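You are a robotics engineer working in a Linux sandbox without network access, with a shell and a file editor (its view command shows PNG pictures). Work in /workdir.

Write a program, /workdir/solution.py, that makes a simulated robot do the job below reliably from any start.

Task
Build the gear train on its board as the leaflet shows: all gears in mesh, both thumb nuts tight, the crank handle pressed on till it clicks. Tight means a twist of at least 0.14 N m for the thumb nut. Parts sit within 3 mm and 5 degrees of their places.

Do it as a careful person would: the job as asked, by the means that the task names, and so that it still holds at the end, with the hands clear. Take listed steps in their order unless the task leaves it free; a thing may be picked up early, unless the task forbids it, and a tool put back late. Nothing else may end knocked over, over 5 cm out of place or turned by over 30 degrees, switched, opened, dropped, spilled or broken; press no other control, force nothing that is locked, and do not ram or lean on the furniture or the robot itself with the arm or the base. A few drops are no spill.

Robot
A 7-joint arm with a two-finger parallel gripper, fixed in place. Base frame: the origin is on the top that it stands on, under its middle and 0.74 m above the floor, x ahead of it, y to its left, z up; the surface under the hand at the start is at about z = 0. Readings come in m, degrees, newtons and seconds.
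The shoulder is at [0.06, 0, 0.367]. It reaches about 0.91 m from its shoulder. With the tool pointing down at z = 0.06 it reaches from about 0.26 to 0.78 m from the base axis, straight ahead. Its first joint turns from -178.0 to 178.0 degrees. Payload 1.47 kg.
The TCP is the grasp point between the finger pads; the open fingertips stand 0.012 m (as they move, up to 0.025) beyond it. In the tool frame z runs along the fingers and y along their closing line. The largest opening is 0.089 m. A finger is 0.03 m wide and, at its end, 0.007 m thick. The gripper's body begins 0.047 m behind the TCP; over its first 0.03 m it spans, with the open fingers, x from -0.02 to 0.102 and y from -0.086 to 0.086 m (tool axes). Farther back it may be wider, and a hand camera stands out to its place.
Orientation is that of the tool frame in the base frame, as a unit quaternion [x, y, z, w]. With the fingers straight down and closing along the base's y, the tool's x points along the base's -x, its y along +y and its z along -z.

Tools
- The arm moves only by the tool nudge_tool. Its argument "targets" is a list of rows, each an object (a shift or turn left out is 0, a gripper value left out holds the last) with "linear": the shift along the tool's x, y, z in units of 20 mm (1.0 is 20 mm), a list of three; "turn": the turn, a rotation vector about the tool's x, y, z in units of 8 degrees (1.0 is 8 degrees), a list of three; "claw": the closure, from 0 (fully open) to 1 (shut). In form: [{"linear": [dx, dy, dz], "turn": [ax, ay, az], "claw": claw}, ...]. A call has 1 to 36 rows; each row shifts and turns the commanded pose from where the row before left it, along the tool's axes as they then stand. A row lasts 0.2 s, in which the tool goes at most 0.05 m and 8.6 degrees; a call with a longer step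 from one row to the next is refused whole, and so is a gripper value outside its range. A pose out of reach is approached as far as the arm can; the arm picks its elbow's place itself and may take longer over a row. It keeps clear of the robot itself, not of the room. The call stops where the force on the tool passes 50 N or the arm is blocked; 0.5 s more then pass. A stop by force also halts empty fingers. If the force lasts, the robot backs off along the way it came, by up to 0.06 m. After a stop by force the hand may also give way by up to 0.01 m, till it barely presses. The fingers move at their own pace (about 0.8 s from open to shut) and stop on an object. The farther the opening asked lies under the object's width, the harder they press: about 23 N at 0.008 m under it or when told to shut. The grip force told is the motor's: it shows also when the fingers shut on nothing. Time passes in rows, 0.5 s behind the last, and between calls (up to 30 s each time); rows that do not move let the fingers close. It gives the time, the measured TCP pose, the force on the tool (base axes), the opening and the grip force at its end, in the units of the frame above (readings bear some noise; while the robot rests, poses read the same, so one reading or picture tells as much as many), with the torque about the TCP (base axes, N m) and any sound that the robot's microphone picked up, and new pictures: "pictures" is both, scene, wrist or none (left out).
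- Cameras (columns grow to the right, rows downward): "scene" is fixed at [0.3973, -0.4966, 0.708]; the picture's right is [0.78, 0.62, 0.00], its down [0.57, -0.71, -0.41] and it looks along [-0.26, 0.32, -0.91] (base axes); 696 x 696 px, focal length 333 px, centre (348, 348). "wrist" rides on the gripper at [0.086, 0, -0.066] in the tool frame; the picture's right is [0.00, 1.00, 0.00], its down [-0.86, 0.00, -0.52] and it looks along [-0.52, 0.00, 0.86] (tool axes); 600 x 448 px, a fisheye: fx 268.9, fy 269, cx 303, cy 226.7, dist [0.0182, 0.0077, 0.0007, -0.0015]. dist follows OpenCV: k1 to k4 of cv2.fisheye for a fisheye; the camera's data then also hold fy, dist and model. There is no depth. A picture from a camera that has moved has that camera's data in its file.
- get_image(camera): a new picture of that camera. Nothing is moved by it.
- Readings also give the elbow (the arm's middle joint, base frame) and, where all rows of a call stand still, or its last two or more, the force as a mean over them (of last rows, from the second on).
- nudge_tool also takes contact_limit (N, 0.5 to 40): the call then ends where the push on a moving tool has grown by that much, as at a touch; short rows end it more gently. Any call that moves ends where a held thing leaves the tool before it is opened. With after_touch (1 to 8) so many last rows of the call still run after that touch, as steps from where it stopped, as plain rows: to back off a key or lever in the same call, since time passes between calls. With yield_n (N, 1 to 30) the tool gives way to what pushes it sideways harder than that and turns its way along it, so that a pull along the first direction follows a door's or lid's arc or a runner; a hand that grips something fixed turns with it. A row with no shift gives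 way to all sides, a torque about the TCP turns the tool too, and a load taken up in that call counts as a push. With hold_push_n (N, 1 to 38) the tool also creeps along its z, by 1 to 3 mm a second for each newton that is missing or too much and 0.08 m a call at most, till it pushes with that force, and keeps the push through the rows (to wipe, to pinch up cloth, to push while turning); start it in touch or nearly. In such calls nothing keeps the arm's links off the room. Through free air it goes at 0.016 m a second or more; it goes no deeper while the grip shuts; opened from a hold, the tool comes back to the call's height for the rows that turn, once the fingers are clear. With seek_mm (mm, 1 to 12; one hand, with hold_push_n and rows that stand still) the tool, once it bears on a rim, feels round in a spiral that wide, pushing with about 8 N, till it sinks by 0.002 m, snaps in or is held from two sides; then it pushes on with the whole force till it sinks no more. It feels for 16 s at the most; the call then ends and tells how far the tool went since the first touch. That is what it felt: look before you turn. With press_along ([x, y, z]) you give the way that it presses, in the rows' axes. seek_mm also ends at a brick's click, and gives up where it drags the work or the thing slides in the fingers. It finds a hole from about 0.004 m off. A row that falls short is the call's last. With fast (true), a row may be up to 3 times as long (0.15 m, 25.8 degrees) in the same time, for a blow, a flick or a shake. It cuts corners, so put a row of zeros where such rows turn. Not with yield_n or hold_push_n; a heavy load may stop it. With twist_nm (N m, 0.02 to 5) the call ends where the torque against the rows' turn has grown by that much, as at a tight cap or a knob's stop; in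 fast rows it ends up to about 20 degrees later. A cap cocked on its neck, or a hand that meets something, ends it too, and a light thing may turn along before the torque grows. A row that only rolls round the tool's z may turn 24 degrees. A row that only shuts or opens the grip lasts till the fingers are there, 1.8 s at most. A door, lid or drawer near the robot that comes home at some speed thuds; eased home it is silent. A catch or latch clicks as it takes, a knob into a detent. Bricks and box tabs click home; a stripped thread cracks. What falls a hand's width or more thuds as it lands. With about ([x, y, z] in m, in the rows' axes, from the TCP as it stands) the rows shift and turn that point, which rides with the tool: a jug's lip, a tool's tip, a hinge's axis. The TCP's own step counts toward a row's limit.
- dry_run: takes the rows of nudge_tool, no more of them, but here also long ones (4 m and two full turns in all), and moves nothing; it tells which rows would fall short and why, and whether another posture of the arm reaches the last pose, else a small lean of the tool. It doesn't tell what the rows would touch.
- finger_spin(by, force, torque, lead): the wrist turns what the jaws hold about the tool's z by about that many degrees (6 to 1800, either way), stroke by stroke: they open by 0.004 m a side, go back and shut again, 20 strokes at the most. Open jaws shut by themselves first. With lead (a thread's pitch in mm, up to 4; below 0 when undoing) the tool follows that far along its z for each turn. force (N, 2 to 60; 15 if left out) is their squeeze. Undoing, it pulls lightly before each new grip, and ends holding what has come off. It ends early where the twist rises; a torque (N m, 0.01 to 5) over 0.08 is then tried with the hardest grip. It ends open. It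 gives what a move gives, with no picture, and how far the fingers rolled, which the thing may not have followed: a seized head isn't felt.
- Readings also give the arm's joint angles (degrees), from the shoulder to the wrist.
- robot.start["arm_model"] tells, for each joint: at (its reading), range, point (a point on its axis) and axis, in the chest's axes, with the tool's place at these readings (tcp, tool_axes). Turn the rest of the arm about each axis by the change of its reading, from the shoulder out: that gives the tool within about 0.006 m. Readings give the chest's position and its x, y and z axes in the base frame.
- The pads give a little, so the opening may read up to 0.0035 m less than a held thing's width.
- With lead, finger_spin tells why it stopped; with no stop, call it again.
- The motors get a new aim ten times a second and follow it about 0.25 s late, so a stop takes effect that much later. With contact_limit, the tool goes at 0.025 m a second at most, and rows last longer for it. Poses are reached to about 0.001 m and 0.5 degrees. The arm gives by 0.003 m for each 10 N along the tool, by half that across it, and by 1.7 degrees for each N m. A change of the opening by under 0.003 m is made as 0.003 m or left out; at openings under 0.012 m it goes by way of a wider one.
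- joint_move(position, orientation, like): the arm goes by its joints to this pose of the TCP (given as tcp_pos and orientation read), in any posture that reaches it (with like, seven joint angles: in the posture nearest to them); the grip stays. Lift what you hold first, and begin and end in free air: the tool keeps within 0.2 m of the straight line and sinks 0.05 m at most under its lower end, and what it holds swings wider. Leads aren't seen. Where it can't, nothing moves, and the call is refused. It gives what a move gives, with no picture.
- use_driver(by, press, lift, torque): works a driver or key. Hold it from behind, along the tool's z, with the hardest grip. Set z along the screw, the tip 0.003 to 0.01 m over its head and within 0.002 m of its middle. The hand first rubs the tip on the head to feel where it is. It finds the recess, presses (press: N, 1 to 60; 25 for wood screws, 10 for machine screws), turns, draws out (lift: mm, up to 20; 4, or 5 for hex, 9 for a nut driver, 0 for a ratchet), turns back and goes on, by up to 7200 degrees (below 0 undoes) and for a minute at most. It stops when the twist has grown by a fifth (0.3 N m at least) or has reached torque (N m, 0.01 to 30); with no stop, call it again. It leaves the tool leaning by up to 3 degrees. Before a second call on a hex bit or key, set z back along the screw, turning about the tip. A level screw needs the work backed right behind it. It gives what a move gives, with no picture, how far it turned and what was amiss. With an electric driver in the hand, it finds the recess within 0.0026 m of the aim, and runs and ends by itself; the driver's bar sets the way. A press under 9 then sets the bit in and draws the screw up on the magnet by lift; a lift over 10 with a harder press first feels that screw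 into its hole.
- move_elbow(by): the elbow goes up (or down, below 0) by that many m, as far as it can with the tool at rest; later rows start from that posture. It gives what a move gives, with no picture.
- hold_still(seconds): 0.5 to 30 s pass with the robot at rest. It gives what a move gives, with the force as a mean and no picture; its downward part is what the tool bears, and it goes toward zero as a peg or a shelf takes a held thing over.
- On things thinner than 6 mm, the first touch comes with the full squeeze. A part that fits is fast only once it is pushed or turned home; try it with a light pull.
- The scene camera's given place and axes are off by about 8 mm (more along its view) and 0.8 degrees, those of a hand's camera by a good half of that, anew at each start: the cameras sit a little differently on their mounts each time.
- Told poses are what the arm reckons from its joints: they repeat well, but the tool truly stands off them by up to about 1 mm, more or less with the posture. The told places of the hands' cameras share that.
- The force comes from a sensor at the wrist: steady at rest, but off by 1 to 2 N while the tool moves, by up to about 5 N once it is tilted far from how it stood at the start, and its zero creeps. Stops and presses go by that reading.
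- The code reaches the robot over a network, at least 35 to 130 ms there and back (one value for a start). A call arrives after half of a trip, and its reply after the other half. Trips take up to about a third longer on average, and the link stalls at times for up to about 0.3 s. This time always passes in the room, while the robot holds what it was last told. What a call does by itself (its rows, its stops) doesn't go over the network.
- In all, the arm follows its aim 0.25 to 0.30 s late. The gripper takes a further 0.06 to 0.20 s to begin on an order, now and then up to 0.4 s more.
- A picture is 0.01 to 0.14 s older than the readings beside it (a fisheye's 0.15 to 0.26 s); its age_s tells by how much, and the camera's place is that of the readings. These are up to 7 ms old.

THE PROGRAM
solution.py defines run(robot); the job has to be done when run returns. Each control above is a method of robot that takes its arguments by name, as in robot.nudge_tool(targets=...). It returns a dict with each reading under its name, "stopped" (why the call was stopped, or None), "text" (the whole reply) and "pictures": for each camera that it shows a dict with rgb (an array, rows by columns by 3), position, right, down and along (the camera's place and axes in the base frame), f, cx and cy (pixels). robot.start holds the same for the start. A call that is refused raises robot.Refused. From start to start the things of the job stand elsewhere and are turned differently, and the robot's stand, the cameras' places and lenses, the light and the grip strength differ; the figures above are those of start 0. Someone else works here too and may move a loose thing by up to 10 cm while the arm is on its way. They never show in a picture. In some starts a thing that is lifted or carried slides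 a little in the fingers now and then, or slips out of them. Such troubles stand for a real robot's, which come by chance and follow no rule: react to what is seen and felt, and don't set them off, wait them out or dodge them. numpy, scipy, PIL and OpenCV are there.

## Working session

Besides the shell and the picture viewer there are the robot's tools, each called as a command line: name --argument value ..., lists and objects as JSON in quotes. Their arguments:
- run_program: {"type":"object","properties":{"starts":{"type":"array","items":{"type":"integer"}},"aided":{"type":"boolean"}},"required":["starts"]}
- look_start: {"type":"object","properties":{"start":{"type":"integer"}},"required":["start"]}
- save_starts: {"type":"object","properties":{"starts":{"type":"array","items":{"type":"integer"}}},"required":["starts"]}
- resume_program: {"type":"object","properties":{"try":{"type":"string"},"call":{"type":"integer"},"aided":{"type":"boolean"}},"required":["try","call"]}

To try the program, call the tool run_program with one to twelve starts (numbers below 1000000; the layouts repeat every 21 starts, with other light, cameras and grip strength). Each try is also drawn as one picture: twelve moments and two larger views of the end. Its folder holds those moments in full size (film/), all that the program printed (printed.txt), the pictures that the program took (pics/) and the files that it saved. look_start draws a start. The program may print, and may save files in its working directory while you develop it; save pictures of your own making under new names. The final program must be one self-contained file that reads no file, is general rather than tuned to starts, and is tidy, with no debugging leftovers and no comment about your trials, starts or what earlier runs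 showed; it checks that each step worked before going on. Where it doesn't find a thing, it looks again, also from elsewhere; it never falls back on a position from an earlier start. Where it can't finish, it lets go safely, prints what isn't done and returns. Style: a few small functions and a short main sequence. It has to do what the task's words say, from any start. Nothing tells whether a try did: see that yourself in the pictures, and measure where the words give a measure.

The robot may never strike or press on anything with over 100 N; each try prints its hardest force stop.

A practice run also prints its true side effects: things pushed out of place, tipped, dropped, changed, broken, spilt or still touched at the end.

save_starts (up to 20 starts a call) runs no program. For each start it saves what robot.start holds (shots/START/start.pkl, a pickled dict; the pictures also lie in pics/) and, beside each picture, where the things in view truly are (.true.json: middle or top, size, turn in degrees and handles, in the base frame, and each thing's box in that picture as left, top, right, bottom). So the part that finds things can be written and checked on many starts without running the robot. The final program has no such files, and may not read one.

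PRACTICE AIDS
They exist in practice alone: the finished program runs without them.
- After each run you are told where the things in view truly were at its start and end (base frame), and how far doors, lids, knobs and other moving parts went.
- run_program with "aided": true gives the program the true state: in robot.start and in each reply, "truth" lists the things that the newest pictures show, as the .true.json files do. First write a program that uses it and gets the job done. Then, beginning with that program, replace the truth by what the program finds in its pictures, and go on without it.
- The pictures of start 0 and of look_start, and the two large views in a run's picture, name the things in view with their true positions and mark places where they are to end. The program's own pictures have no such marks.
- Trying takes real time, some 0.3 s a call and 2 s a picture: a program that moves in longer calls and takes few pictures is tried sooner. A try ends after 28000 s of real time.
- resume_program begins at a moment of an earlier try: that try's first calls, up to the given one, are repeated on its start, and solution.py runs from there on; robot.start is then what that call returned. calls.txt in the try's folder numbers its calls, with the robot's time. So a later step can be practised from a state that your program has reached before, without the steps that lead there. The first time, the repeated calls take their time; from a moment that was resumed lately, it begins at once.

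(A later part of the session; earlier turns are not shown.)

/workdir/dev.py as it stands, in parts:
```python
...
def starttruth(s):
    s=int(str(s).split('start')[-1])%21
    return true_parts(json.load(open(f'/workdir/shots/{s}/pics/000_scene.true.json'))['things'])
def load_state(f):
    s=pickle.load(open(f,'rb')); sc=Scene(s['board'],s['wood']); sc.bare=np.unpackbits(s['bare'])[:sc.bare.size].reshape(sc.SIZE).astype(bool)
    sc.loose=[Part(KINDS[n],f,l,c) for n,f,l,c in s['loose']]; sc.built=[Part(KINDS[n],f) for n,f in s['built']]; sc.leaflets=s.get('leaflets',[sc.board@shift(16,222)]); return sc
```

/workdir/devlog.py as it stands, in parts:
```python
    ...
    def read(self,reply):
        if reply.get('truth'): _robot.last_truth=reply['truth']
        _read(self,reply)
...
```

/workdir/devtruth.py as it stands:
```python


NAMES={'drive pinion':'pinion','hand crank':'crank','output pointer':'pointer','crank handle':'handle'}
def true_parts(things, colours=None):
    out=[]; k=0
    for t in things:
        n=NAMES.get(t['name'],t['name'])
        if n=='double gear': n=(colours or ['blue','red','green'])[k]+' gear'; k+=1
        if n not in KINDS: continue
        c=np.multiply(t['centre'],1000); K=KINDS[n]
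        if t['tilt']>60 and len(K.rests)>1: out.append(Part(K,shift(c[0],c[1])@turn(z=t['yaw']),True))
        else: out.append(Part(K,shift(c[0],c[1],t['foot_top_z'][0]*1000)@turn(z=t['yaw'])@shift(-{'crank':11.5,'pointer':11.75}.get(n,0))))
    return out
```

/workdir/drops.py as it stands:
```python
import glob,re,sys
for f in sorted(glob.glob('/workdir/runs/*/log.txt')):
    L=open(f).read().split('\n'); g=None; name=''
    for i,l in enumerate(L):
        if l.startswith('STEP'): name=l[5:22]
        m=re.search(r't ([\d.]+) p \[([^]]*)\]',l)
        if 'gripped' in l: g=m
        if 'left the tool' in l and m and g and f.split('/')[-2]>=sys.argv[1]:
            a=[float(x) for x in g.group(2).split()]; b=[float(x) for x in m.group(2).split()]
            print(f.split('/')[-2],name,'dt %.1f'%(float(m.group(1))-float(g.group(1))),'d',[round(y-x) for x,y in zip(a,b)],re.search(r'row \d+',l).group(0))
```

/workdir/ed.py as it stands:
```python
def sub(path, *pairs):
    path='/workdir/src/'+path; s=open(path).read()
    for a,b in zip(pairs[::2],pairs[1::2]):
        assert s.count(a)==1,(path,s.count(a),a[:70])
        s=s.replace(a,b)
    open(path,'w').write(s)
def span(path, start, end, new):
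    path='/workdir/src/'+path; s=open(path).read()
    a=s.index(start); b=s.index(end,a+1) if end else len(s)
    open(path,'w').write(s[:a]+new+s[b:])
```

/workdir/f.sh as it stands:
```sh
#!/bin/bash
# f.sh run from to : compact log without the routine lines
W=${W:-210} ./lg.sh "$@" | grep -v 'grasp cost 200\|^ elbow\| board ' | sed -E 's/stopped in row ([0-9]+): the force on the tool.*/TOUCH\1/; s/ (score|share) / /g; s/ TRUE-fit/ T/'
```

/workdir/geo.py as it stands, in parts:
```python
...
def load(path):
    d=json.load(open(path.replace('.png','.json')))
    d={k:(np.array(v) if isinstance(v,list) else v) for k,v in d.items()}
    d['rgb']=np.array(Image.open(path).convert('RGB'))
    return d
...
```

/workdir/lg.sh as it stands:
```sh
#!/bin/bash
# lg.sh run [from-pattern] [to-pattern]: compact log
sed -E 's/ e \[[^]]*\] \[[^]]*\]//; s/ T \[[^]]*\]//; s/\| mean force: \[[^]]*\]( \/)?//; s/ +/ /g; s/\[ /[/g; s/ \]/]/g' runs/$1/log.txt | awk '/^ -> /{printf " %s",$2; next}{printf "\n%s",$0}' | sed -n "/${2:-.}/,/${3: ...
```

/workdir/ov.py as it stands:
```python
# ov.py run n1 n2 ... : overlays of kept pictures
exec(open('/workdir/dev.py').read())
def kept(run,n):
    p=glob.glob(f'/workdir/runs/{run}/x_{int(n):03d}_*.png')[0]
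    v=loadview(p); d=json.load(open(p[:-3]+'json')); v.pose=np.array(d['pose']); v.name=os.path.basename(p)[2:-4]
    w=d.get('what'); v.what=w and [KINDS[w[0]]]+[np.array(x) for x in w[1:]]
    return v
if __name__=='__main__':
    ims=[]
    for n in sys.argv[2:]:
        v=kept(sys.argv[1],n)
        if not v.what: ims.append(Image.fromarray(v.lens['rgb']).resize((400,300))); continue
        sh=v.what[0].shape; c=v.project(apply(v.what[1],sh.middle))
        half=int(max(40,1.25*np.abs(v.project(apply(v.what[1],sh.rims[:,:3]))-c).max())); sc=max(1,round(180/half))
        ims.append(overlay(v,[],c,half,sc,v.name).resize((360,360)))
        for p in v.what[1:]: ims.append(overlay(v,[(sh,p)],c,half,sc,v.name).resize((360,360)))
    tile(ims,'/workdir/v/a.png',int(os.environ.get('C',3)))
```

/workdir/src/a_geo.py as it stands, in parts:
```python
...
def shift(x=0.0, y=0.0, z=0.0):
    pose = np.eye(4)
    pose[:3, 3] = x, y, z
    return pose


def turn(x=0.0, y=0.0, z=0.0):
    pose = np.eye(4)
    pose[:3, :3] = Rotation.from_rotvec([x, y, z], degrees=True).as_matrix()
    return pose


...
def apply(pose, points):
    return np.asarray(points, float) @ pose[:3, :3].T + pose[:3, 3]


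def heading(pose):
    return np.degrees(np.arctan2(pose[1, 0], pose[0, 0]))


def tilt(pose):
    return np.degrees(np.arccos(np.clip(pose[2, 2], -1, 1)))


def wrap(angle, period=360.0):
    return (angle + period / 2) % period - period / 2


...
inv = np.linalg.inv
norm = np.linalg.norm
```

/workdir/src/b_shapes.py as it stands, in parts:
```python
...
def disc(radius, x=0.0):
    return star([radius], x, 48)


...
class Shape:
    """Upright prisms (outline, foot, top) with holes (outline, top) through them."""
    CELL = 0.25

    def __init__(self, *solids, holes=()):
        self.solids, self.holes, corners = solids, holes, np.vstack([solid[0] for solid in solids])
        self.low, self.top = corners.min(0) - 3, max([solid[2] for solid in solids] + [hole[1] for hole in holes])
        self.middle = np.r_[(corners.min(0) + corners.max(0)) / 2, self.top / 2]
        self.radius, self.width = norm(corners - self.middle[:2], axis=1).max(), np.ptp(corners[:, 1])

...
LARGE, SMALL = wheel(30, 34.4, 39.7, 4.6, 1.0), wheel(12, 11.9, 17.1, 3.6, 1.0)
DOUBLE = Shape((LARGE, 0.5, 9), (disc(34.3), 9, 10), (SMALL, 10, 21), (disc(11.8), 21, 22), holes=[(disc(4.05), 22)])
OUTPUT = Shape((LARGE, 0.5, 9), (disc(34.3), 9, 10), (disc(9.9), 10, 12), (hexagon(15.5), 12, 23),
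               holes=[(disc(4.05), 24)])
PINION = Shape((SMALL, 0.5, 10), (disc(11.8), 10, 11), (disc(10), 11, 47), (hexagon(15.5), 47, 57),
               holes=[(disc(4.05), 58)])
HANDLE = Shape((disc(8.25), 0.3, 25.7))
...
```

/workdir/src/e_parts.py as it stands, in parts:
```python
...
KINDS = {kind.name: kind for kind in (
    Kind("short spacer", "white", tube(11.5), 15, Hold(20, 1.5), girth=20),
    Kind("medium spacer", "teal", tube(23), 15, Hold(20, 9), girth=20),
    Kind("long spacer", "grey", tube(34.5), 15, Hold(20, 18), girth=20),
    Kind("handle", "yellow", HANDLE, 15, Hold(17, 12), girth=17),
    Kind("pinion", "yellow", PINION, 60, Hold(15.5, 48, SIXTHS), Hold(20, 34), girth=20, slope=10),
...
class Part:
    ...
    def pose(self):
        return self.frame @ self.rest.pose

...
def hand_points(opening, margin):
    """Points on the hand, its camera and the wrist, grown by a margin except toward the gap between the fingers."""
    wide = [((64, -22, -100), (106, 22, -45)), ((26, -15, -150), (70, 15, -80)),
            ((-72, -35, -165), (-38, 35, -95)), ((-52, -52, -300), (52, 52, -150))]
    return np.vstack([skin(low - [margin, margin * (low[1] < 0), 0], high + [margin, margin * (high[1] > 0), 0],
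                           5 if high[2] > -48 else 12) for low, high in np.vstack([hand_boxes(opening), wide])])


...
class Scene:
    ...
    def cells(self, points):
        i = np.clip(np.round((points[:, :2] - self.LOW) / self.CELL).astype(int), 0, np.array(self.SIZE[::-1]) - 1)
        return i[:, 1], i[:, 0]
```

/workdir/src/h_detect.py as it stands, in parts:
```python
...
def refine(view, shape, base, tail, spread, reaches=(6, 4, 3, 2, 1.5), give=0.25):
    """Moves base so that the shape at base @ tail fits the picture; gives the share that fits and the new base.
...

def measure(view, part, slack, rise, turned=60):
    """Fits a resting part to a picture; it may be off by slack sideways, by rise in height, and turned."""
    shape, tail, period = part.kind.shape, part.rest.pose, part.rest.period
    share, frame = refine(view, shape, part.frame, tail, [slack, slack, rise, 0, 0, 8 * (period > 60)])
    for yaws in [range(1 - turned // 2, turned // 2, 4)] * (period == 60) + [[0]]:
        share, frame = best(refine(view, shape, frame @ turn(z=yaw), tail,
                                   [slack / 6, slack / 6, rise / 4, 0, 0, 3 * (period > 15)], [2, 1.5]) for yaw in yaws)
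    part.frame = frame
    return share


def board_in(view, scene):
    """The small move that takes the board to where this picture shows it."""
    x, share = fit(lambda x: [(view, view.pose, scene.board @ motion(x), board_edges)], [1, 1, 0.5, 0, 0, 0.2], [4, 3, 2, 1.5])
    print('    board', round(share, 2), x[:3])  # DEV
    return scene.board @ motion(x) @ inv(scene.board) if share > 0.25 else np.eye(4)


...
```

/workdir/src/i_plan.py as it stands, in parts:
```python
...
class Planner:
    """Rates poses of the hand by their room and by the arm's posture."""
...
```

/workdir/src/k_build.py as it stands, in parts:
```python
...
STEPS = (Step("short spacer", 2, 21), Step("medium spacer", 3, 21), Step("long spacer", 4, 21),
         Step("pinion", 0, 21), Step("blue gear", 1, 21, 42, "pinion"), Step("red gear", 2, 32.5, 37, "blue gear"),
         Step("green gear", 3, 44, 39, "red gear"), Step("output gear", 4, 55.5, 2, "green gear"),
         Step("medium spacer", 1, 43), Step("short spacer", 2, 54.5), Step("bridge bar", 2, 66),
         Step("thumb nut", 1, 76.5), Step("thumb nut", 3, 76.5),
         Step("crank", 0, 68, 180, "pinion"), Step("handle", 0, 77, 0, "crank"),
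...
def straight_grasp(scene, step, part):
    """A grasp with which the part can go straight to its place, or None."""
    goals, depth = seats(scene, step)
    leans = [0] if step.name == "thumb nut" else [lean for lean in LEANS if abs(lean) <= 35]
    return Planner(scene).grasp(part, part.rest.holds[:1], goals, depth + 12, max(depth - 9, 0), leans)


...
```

```bash
cd /workdir && grep -h 'pressed\|HEARD' runs/02[01]_start*/log.txt | sed -E 's/ +/ /g; s/ e \[[^]]*\] \[[^]]*\]//; s/ w .* \|/ |/; s/stopped in row ([0-9]+): the force on the tool.*/TOUCH\1/' | cut -c1-170 | grep -v 'pressed 8' | head -24; C=4 python ov.py 021_start7 82 83 84 85; grep -A3 'handle 0 0' runs/021_start7/log.txt | head -1; grep 'lowered to 77\|lowered to 81' runs/021_start7/log.txt | tail -6 | cut -c1-250
```

```text
 HEARD 'snap' t 1144.2 p [254.2 -3.4 125.1] F [-0.8, 1.8, 3.7] T [0.08, -0.05, -0.02] | heard: snap / TOUCH29
 pressed 24 lean 10 yaw -90 t 1144.2 p [254.2 -3.4 125.1] F [-0.8, 1.8, 3.7] T [0.08, -0.05, -0.02] | heard: snap / TOUCH29
 HEARD 'snap' t 1123.8 p [225.7 148.7 123.1] F [-3.7, 2.1, 5.5] T [-0.05, 0.06, -0.04] | heard: snap / TOUCH29
 pressed 24 lean 0 yaw -90 t 1123.8 p [225.7 148.7 123.1] F [-3.7, 2.1, 5.5] T [-0.05, 0.06, -0.04] | heard: snap / TOUCH29
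 HEARD 'snap' t 1295.2 p [279.3 -0.8 123.2] F [-0.7, 1.6, 5.6] T [0.3, 0.06, -0.05] | heard: snap / TOUCH31
 pressed 24 lean 0 yaw -75 t 1295.2 p [279.3 -0.8 123.2] F [-0.7, 1.6, 5.6] T [0.3, 0.06, -0.05] | heard: snap / TOUCH31
 pressed 24 lean 15 yaw -90 t 1329.1 p [207.5 -56.3 128.3] F [0.1, 2.7, 5.1] T [-0.03, 0.04, 0.03] | TOUCH25
 HEARD 'snap' t 1340.4 p [208.2 -55. 124.4] F [-0.6, 4.9, 7.4] T [0.04, 0.0, 0.03] | heard: snap / TOUCH32
 pressed 36 lean 15 yaw -90 t 1340.4 p [208.2 -55. 124.4] F [-0.6, 4.9, 7.4] T [0.04, 0.0, 0.03] | heard: snap / TOUCH32
 pressed 24 lean 0 yaw 0 t 1266.2 p [260.7 456.3 122.1] F [0.7, 4.5, 12.3] T [-0.16, 0.29, -0.04] | 
 pressed 36 lean 0 yaw 0 t 1278.7 p [260.3 457. 120.8] F [0.8, 4.2, 11.9] T [-0.13, 0.3, -0.04] | 
 pressed 24 lean 0 yaw 0 t 1293.0 p [260.3 458.7 118.3] F [0.9, 7.3, 7.3] T [-0.01, 0.26, -0.03] | 
 pressed 36 lean 0 yaw 0 t 1305.7 p [259.9 453. 111.5] F [1.5, 0.4, -0.4] T [-0.08, 0.27, -0.04] | 
 pressed 24 lean 0 yaw 0 t 1321.2 p [259.4 448.2 111.5] F [1.3, 0.6, -0.6] T [-0.1, 0.26, -0.04] | 
 pressed 36 lean 0 yaw 0 t 1333.8 p [259.7 447.7 111.6] F [1.2, 0.5, -0.5] T [-0.09, 0.24, -0.04] | 
 pressed 24 lean 0 yaw 0 t 1483.6 p [260.5 450.2 111.2] F [1.3, 0.2, -0.4] T [-0.04, 0.23, -0.04] | 
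 pressed 36 lean 0 yaw 0 t 1496.3 p [259.8 449.8 111.2] F [1.3, 0.0, -0.4] T [-0.02, 0.26, -0.04] | 
 pressed 24 lean 0 yaw 0 t 1512.4 p [260.3 453.9 111.7] F [1.3, 0.0, -0.2] T [-0.02, 0.25, -0.04] | 
 pressed 36 lean 0 yaw 0 t 1524.9 p [260.3 452.4 111.8] F [1.3, 0.3, -0.3] T [-0.06, 0.24, -0.03] | 
 pressed 24 lean 0 yaw 0 t 1540.2 p [259.5 448.3 112.1] F [1.1, -0.1, 0.0] T [0.01, 0.22, -0.04] | 
 pressed 36 lean 0 yaw 0 t 1552.6 p [259.5 448.2 112.2] F [1.4, 0.1, -0.3] T [-0.03, 0.26, -0.04] | 
 pressed 24 lean 0 yaw 0 t 1904.4 p [259.7 450.8 112.9] F [1.5, 0.4, -0.3] T [-0.09, 0.29, -0.05] | 
 pressed 36 lean 0 yaw 0 t 1917.3 p [259.8 450.4 112.2] F [1.7, 0.4, -0.2] T [-0.09, 0.31, -0.04] | 
 pressed 24 lean 0 yaw 0 t 1932.9 p [259.8 452.9 112.1] F [1.8, 0.5, -0.2] T [-0.11, 0.35, -0.05] | 
STEP handle 0 0 t 1142.5
    lowered to 81.0, left 1.0 t 1464.8 p [260.5 435.1 118.8] e [-0.15  0.43 -0.92] [ 0.3 -0.3  0.1] F [1.2, 0.2, -0.4] T [-0.04, 0.23, -0.04] w 16.8 27.6 q [75, 23, -10, 126, 9, 33, -1] | 
    lowered to 81.0, left -0.4 t 1465.7 p [260.6 435.1 117.4] e [-0.1   0.52 -0.56] [ 0.2 -0.4  0.1] F [1.1, 0.1, -0.4] T [-0.03, 0.23, -0.04] w 16.8 27.7 q [75, 23, -10, 126, 9, 32, -1] | 
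    lowered to 77.0, left 0.1 t 1467.1 p [260.5 434.8 113.9] e [-0.41  0.59 -0.69] [ 0.3 -0.3  0.1] F [1.3, 0.1, -0.5] T [-0.03, 0.25, -0.03] w 16.8 27.7 q [75, 24, -10, 126, 9, 32, -1] | 
    lowered to 81.0, left 0.9 t 1885.5 p [259.7 434.7 120.6] e [-2.61  0.17 -2.8 ] [ 0.3 -0.5  0.3] F [1.6, 0.2, -0.1] T [-0.06, 0.29, -0.06] w 16.8 27.7 q [73, 22, -7, 127, 6, 32, 2] | 
    lowered to 81.0, left 0.1 t 1886.4 p [259.8 434.6 119.8] e [-2.65  0.3  -2.88] [ 0.3 -0.5  0.3] F [1.5, 0.1, -0.1] T [-0.05, 0.28, -0.05] w 16.8 28.0 q [73, 22, -7, 127, 6, 32, 2] | 
    lowered to 77.0, left -0.5 t 1888.1 p [259.6 434.7 115.2] e [-2.66  0.08 -2.37] [ 0.3 -0.5  0.3] F [1.6, 0.1, -0.2] T [-0.05, 0.31, -0.05] w 16.8 28.0 q [72, 23, -7, 127, 6, 31, 2] | 
```

View /workdir/v/a.png

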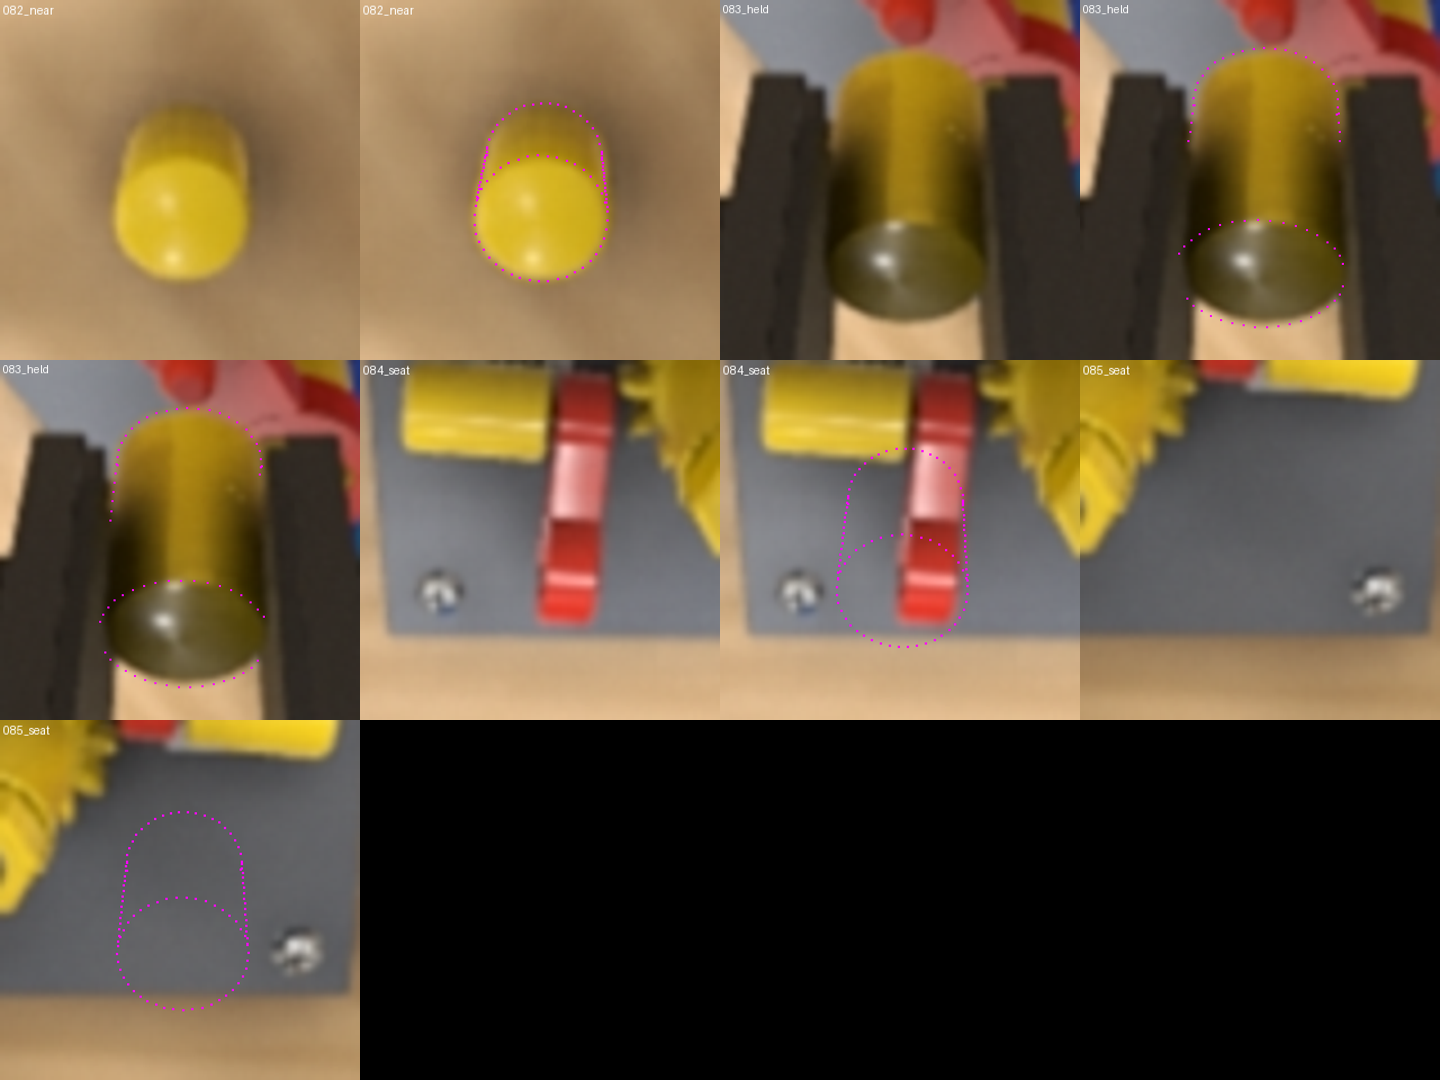

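```bash
cd /workdir && ls -t v | head -60 | tr '\n' ' '; ls runs | head -20 | tr '\n' ' '
```

```text
a.png b.png c.png d.png sheet18.png sheet12.png sheet6.png sheet0.png 002_start1 004_start0 005_start0 006_start0 007_start3 008_start8 009_start14 009_start2 010_start8 011_start8 012_start12 012_start18 013_start1 013_start15 013_start18 013_start20 013_start6 013_start7 014_start2 015_start2 
```

```bash
cd /workdir && ls *.png leaf* 2>/dev/null | head -20; ls runs/002_start1 runs/002_start1/pics runs/004_start0 | head -60 | tr '\n' ' '
```

```text
leaflets.pkl
runs/002_start1: pics  runs/002_start1/pics: 000_scene.json 000_scene.png 000_wrist.json 000_wrist.png  runs/004_start0: calls.txt film film.png pics printed.txt solution.py 
```

```bash
cd /workdir && python - <<'E'
from PIL import Image
import glob
fs=sorted(glob.glob('runs/004_start0/pics/*wrist.png')); print(len(fs))
im=Image.new('RGB',(1200,224*((len(fs)+3)//4)))
for i,f in enumerate(fs): im.paste(Image.open(f).resize((300,224)),(i%4*300,i//4*224))
im.save('v/a.png'); print([f[-13:-10] for f in fs])
E
```

```text
18
['000', '002', '003', '005', '006', '007', '008', '010', '011', '012', '013', '015', '016', '017', '020', '021', '022', '023']
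```

View /workdir/v/a.png

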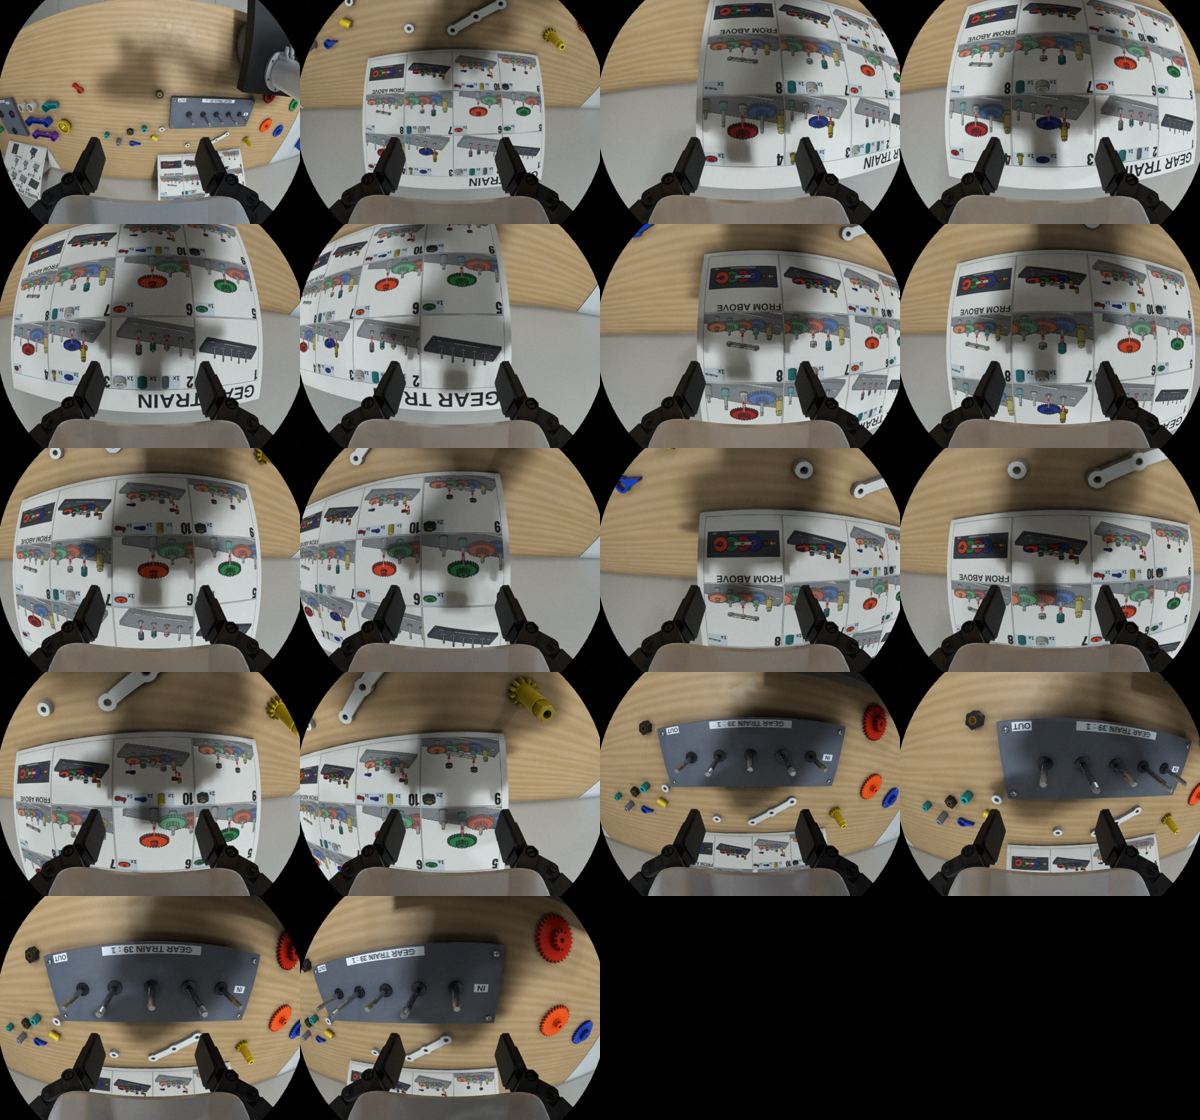

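```bash
cd /workdir && python - <<'E'
from PIL import Image
a=Image.open('runs/004_start0/pics/016_wrist.png').rotate(180).crop((180,150,420,330)).resize((960,720),Image.LANCZOS)
a.save('v/a.png')
E
```

```text
(no output)
```

View /workdir/v/a.png

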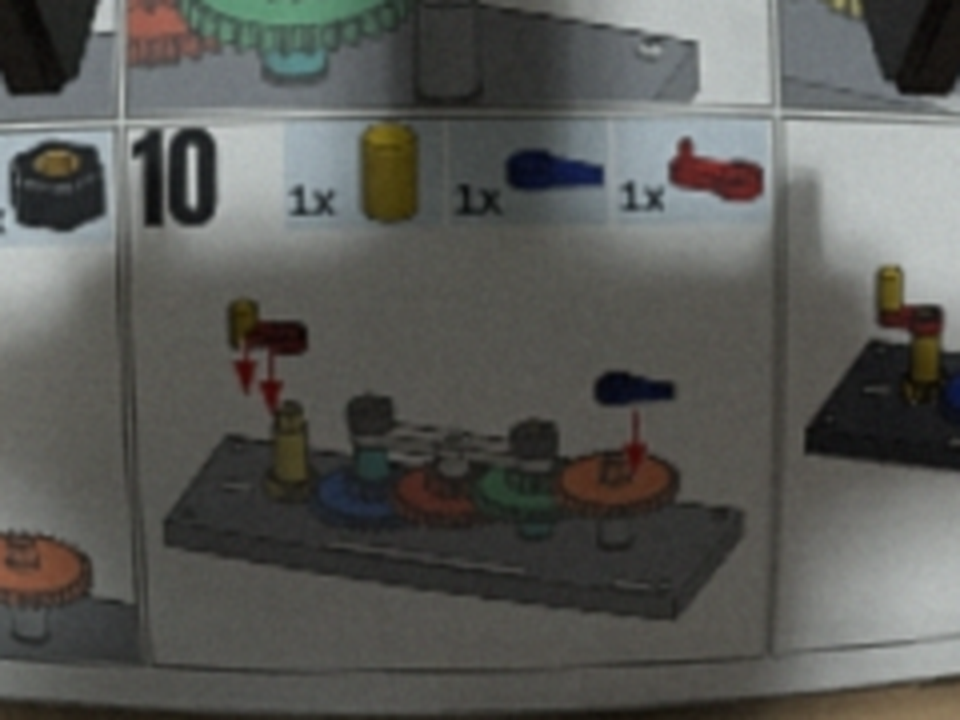

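```bash
cd /workdir
W=420 ./f.sh 021_start6 'STEP medium spacer 3 0' 'STEP medium spacer 3 1';  W=420 ./f.sh 021_start6 'STEP medium spacer 1 0' 'STEP medium spacer 1 2'; W=300 ./f.sh 021_start6 'STEP long spacer 4 0' 'STEP long spacer 4 1';  W=300 ./f.sh 021_start18 'STEP bridge bar'; W=230 ./f.sh 021_start3 'STEP medium spacer 1 0' 'STEP medium spacer 1 1'
```

```text
STEP medium spacer 3 0 t 153.4
 located medium spacer 0 0.74 0.80 [165.28 -102.42 11.37] 0.0 x_025_near
 grasp cost 54 (20, -121, 20)
 unwind [-27.1 -23.6 -21.5 173.9 -12.9 44.1 8.5] False
 cannot would fall short: row 12, 13, 14 (row 12: the arm would meet the robot's body; short by 0.014 m and 0.0 degrees; another posture of the arm reaches the last pose)
Setback: the way is barred
 t 163.3 p [308.4 -185. 289.6] F [-0.2, -0.1, 0.1] w 88.7 0.1 q [-36, -30, -1, 151, 0, 59, 1] | 
STEP medium spacer 3 1 t 163.3
STEP medium spacer 1 0 t 481.7
 located medium spacer 0 0.75 0.85 [164.82 -102.63 11.38] 0.0 x_049_near
 grasp cost 58 (20, -121, 20)
 unwind [-46.6 -13.3 26.5 178.5 -6.8 26. 149.2] False
 cannot would fall short: row 12, 13, 14 (row 12: the arm would meet the robot's body; short by 0.014 m and 0.0 degrees; another posture of the arm reaches the last pose)
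Setback: the way is barred
 t 497.8 p [308.4 -185.5 289.9] F [-0.1, -0.2, -0.2] w 88.7 0.0 q [-36, -29, -1, 151, 0, 59, 0] | 
STEP medium spacer 1 1 t 497.8
 located medium spacer 0 0.77 0.83 [164.8 -102.65 11.38] 0.0 x_050_near
Setback: the medium spacer cannot be grasped where it is
 t 505.6 p [203.7 -92. 93.5] F [-0.6, -0.8, -0.4] w 88.7 0.1 q [-51, -14, 32, 179, -4, 25, 147] 
STEP medium spacer 1 2 t 505.6
STEP long spacer 4 0 t 203.9
 located long spacer 0 0.68 0.75 [362.78 -211.06 17.13] 0.0 x_029_near
 grasp cost 1 (0, 5, 20)
 gripped t 218.1 p [362.4 -210.9 42.8] F [0.1, 0.0, -0.2] w 0.0 20.7 q [-30, 23, -3, 148, 8, 9, -11] 
Setback: the long spacer is not in the fingers
 t 219.3 p [362.7 -210.6 55.] F [0.0, 0.1, -0.7] w 0.0 20.3 q [-29, 20, -4, 149, 7, 11, -10] | 
STEP long spacer 4 1 t 219.3
STEP bridge bar 2 0 t 530.5
 located bridge bar 0 0.68 0.84 [318.26 -77.58 4.74] 144.89909497197527 x_053_near
 grasp cost 30 (0, -18, 22)
 pick stopped t 542.4 p [318.4 -78.3 34.6] F [-0.4, 0.3, 0.2] w 32.7 0.1 q [-17, 19, 7, 165, 28, -4, -3] | TOUCH5
STEP medium spacer 1 0 t 507.6
 located medium spacer 0 0.77 0.87 [313.13 -728.93 11.38] 0.0 x_049_near
 grasp cost 23 (15, -4, 20)
 gripped t 522.9 p [313.5 -728.8 38.1] F [-0.6, 0.4, -0.1] w 20.0 28.1 q [-67, 82, -10, 37, 11, 46, 1] 
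 in hand [0.77 0.65 0.51 0.53 0.52 0.51 0.47 0.22] [-0.08 -0.79 -0.08] [0.14 0.07 0.34] swell 0.07 T [1.4 0.2 -0.3] tilt 1/0 x_050_held
 lowered to 81.0, left 5.7 t 536.8 p [210.4 -148.4 124.7] F [-1.1, -1.0, -0.3] w 20.0 27.9 q [-69, -19, 20, 174, 37, 35, -145] | TOUCH8
 in hand [0.76 0.62 0.57 0.57 0.5 0.55 0.26 0.36] [0.05 -0.36 -0.03] [0.06 0.15 0.27] swell 0.10 T [1.3 -0.3 -0.5] tilt 1/0 x_051_held
 lowered to 81.0, left 7.2 t 550.3 p [212. -141.6 126.2] F [-0.1, 0.3, -0.2] w 20.0 27.7 q [40, -103, -86, 166, -88, 119, -175] | TOUCH10
 felt t 562.9 p [212. -141.6 126.2] F [-0.3, 0.4, -0.2] w 20.0 27.6 q [40, -103, -86, 166, -88, 119, -175] out of reach, approached as far as the arm can: row 1, 2, 3 (row 1: joint 7 at its end (1 is at the shoulder); short by 0.0
 unwind [40.9 -102.4 -84.1 165.4 -85.7 119.1 -175.1] False
 in hand [0.78 0.7 0.58 0.49 0.6 0.5 0.57 0.29] [0.52 1.16 0.21] [-0.27 -0.07 -0.62] swell 0.08 T [1.1 1.1 -0.1] tilt 0/1 x_052_held
 lowered to 81.0, left 9.7 t 585.6 p [210.6 -147.1 128.8] F [-0.5, -0.1, -0.3] w 20.0 28.1 q [-110, -31, 69, 166, 50, 53, 175] | 
 felt t 598.2 p [210.6 -147.1 128.8] F [-0.4, 0.2, -0.4] w 20.0 27.9 q [-110, -31, 69, 166, 50, 53, 175] out of reach, approached as far as the arm can: row 1, 2, 3 (row 1: the arm would meet the robot's body; short by 0.0 m and 0
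Setback: the medium spacer does not go onto its shaft
 t 599.5 p [210.8 -147.3 137.] F [-0.4, -0.1, -0.4] w 20.0 27.9 q [-111, -36, 70, 166, 51, 58, 174] | 
 unwind [-110.8 -36.4 69.5 165.8 51.4 58.1 173.6] False
 lowered to -0.3, left 0.9 t 612.9 p [155.4 -449.3 38.7] F [-0.3, 0.3, -0.6] w 20.0 28.0 q [-81, 32, 7, 139, 25, -7, -26] | 
STEP medium spacer 1 1 t 615.4
```

```bash
cd /workdir && tail -2 runs/021_start18/log.txt | cut -c1-500; cat > t4.py <<'E'
exec(open('dev.py').read())
sc=load_state(sorted(glob.glob('runs/021_start18/state_*.pkl'))[-1])
part=Part(KINDS['bridge bar'],shift(318.26,-77.58,0)@turn(z=144.9))
sc.loose=[p for p in sc.loose if p.kind.name!='bridge bar']+[part]
g=straight_grasp(sc,STEPS[10],part)
P=Planner(sc)
for m in (0,2,3,5): 
    pts=apply(g.tool,hand_points(33,m)); fl=P.grid[sc.cells(pts)]; i=np.argsort((pts[:,2]-fl)+100*(fl==0))[:2]; print(m,[(hand_points(33,m)[k].round(),pts[k].round(),fl[k]) for k in i])
print(apply(inv(sc.board),g.tool[:3,3]),heading(inv(sc.board)@g.tool))
E
python t4.py; ls runs/021_start18/film | tail -3; python -c "
from PIL import Image
Image.open('/workdir/runs/021_start18/film/'+sorted(__import__('os').listdir('/workdir/runs/021_start18/film'))[-1]).save('/workdir/v/a.png')"
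```

```text
    grasp cost 30 (0, -18, 22)
    pick stopped t 542.4 p [318.4 -78.3  34.6] e [ 0. -0.  0.] [ 0. -0.  0.] F [-0.4, 0.3, 0.2] T [-0.05, -0.06, -0.01] w 32.7 0.1 q [-17, 19, 7, 165, 28, -4, -3] | stopped in row 5: the force on the tool changed by as much as was asked; the commanded pose now lies on the row's line, as far along as the tool got
    grasp cost 30 (0, -18, 22)
0 [(array([ 16., -30.,   7.]), array([348., -62.,  19.]), np.float32(18.0)), (array([  2., -30.,   7.]), array([337., -55.,  19.]), np.float32(18.0))]
2 [(array([ 19., -48., -16.]), array([362., -49.,  42.]), np.float32(41.5)), (array([ 18., -32.,   7.]), array([351., -62.,  19.]), np.float32(18.0))]
3 [(array([ 16., -50., -16.]), array([359., -46.,  42.]), np.float32(41.5)), (array([ 20., -50., -16.]), array([363., -49.,  42.]), np.float32(41.5))]
5 [(array([ 11., -29.,  24.]), array([344., -60.,   2.]), np.float32(18.0)), (array([ 20., -29.,  24.]), array([352., -66.,   2.]), np.float32(18.0))]
[-19.98 -89.85  26.46] 9.904136564949082
09_364s.png
10_450s.png
11_543s.png
```

View /workdir/v/a.png

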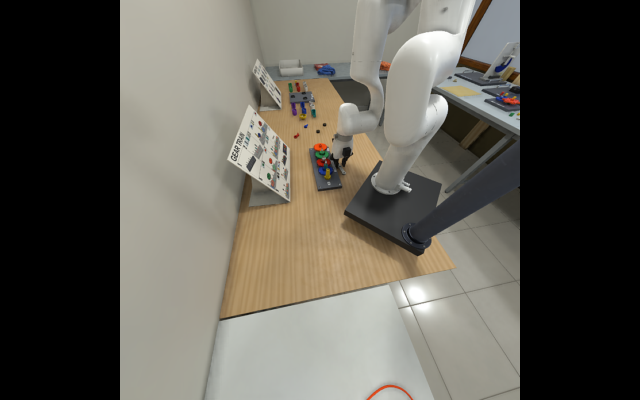

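```bash
cd /workdir && cat > tyaw.py <<'E'
__name__='x'
exec(open('/workdir/ov.py').read())
def keep(*a): pass
bad=0;n=0
for run in sorted(os.listdir('runs')):
    if run<'014': continue
    truth=starttruth(run)
    for p in sorted(glob.glob(f'runs/{run}/x_*_near.png')):
        w=json.load(open(p[:-3]+'json')).get('what')
        if not w or w[0] not in KINDS or KINDS[w[0]].rests[0].period!=60 or w[0]=='thumb nut': continue
        v=kept(run,os.path.basename(p)[2:5]); kind,pose=v.what
        t=[q for q in truth if q.kind is kind and norm(q.frame[:2,3]-pose[:2,3])<3]
        if not t or tilt(pose)>10: continue
        old=wrap(heading(pose)-heading(t[0].frame),60 if 'gear' not in kind.name or 'output' in kind.name else 60)
        part=Part(kind,shift(pose[0,3]+0.8,pose[1,3]-0.6,0)); t0=time.time(); s=measure(v,part,3,0.2)
        new=wrap(heading(part.frame)-heading(t[0].frame),60); n+=1; bad+=abs(new)>4
        if abs(old)>2.5 or abs(new)>2.5: print(run,v.name,kind.name,'old %.0f new %.0f share %.2f'%(old,new,s),round(time.time()-t0,1))
print(n,bad)
E
python - <<'E'
from ed import *
sub('b_shapes.py','''    """Upright prisms (outline, foot, top) with holes (outline, top) through them."""''','''    """Upright prisms (outline, foot, top) with holes (outline, top) through them; crown is the one that tells its turn."""''',
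'''holes=()):
''','''holes=(), crown=None):
        self.crown = crown and Shape(solids[crown])
''',
'''holes=[(disc(4.05), 22)])''','''holes=[(disc(4.05), 22)],
               crown=2)''','holes=[(disc(4.05), 24)])','holes=[(disc(4.05), 24)], crown=3)','holes=[(disc(4.05), 58)])','holes=[(disc(4.05), 58)], crown=3)')
span('h_detect.py','def measure(','def board_in','''def measure(view, part, slack, rise, turned=60):
    """Fits a resting part to a picture; it may be off by slack sideways, by rise in height, and turned."""
    def merit(result):
        crown = refine(view, shape.crown, result[1], tail, [0.2, 0.2, 0.1, 0, 0, 0], [1.5, 1.5])[0] if shape.crown else 0
        return result[0] + crown / 2

    shape, tail, period = part.kind.shape, part.rest.pose, part.rest.period
    share, frame = refine(view, shape, part.frame, tail, [slack, slack, rise, 0, 0, 8 * (period > 60)])
    spread = [slack / 6, slack / 6, rise / 4, 0, 0, 3 * (period > 15)]
    if period == 60:
        frame = max((refine(view, shape, frame @ turn(z=yaw), tail, spread, [2, 1.5])
                     for yaw in range(1 - turned // 2, turned // 2, 4)), key=merit)[1]
    share, part.frame = refine(view, shape, frame, tail, spread, [2, 1.5])
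    return share


''')
E
time python tyaw.py
```

```text
015_start8 038_near red gear old -23 new 1 share 0.61 0.8
016_start0 034_near pinion old -4 new 2 share 0.64 0.5
016_start0 046_near output gear old -12 new -0 share 0.73 0.6
016_start2 045_near output gear old -12 new -0 share 0.74 0.6
020_start14 035_near pinion old 4 new -27 share 0.44 0.4
020_start6 033_near pinion old 2 new -3 share 0.70 0.4
021_start14 031_near pinion old -26 new -26 share 0.46 0.4
021_start14 044_near output gear old 12 new 0 share 0.73 0.6
021_start18 038_near red gear old -25 new -0 share 0.66 0.4
021_start3 034_near pinion old -3 new -3 share 0.62 0.2
78 2
real	0m50.142s
user	0m49.964s
sys	0m0.156s
```

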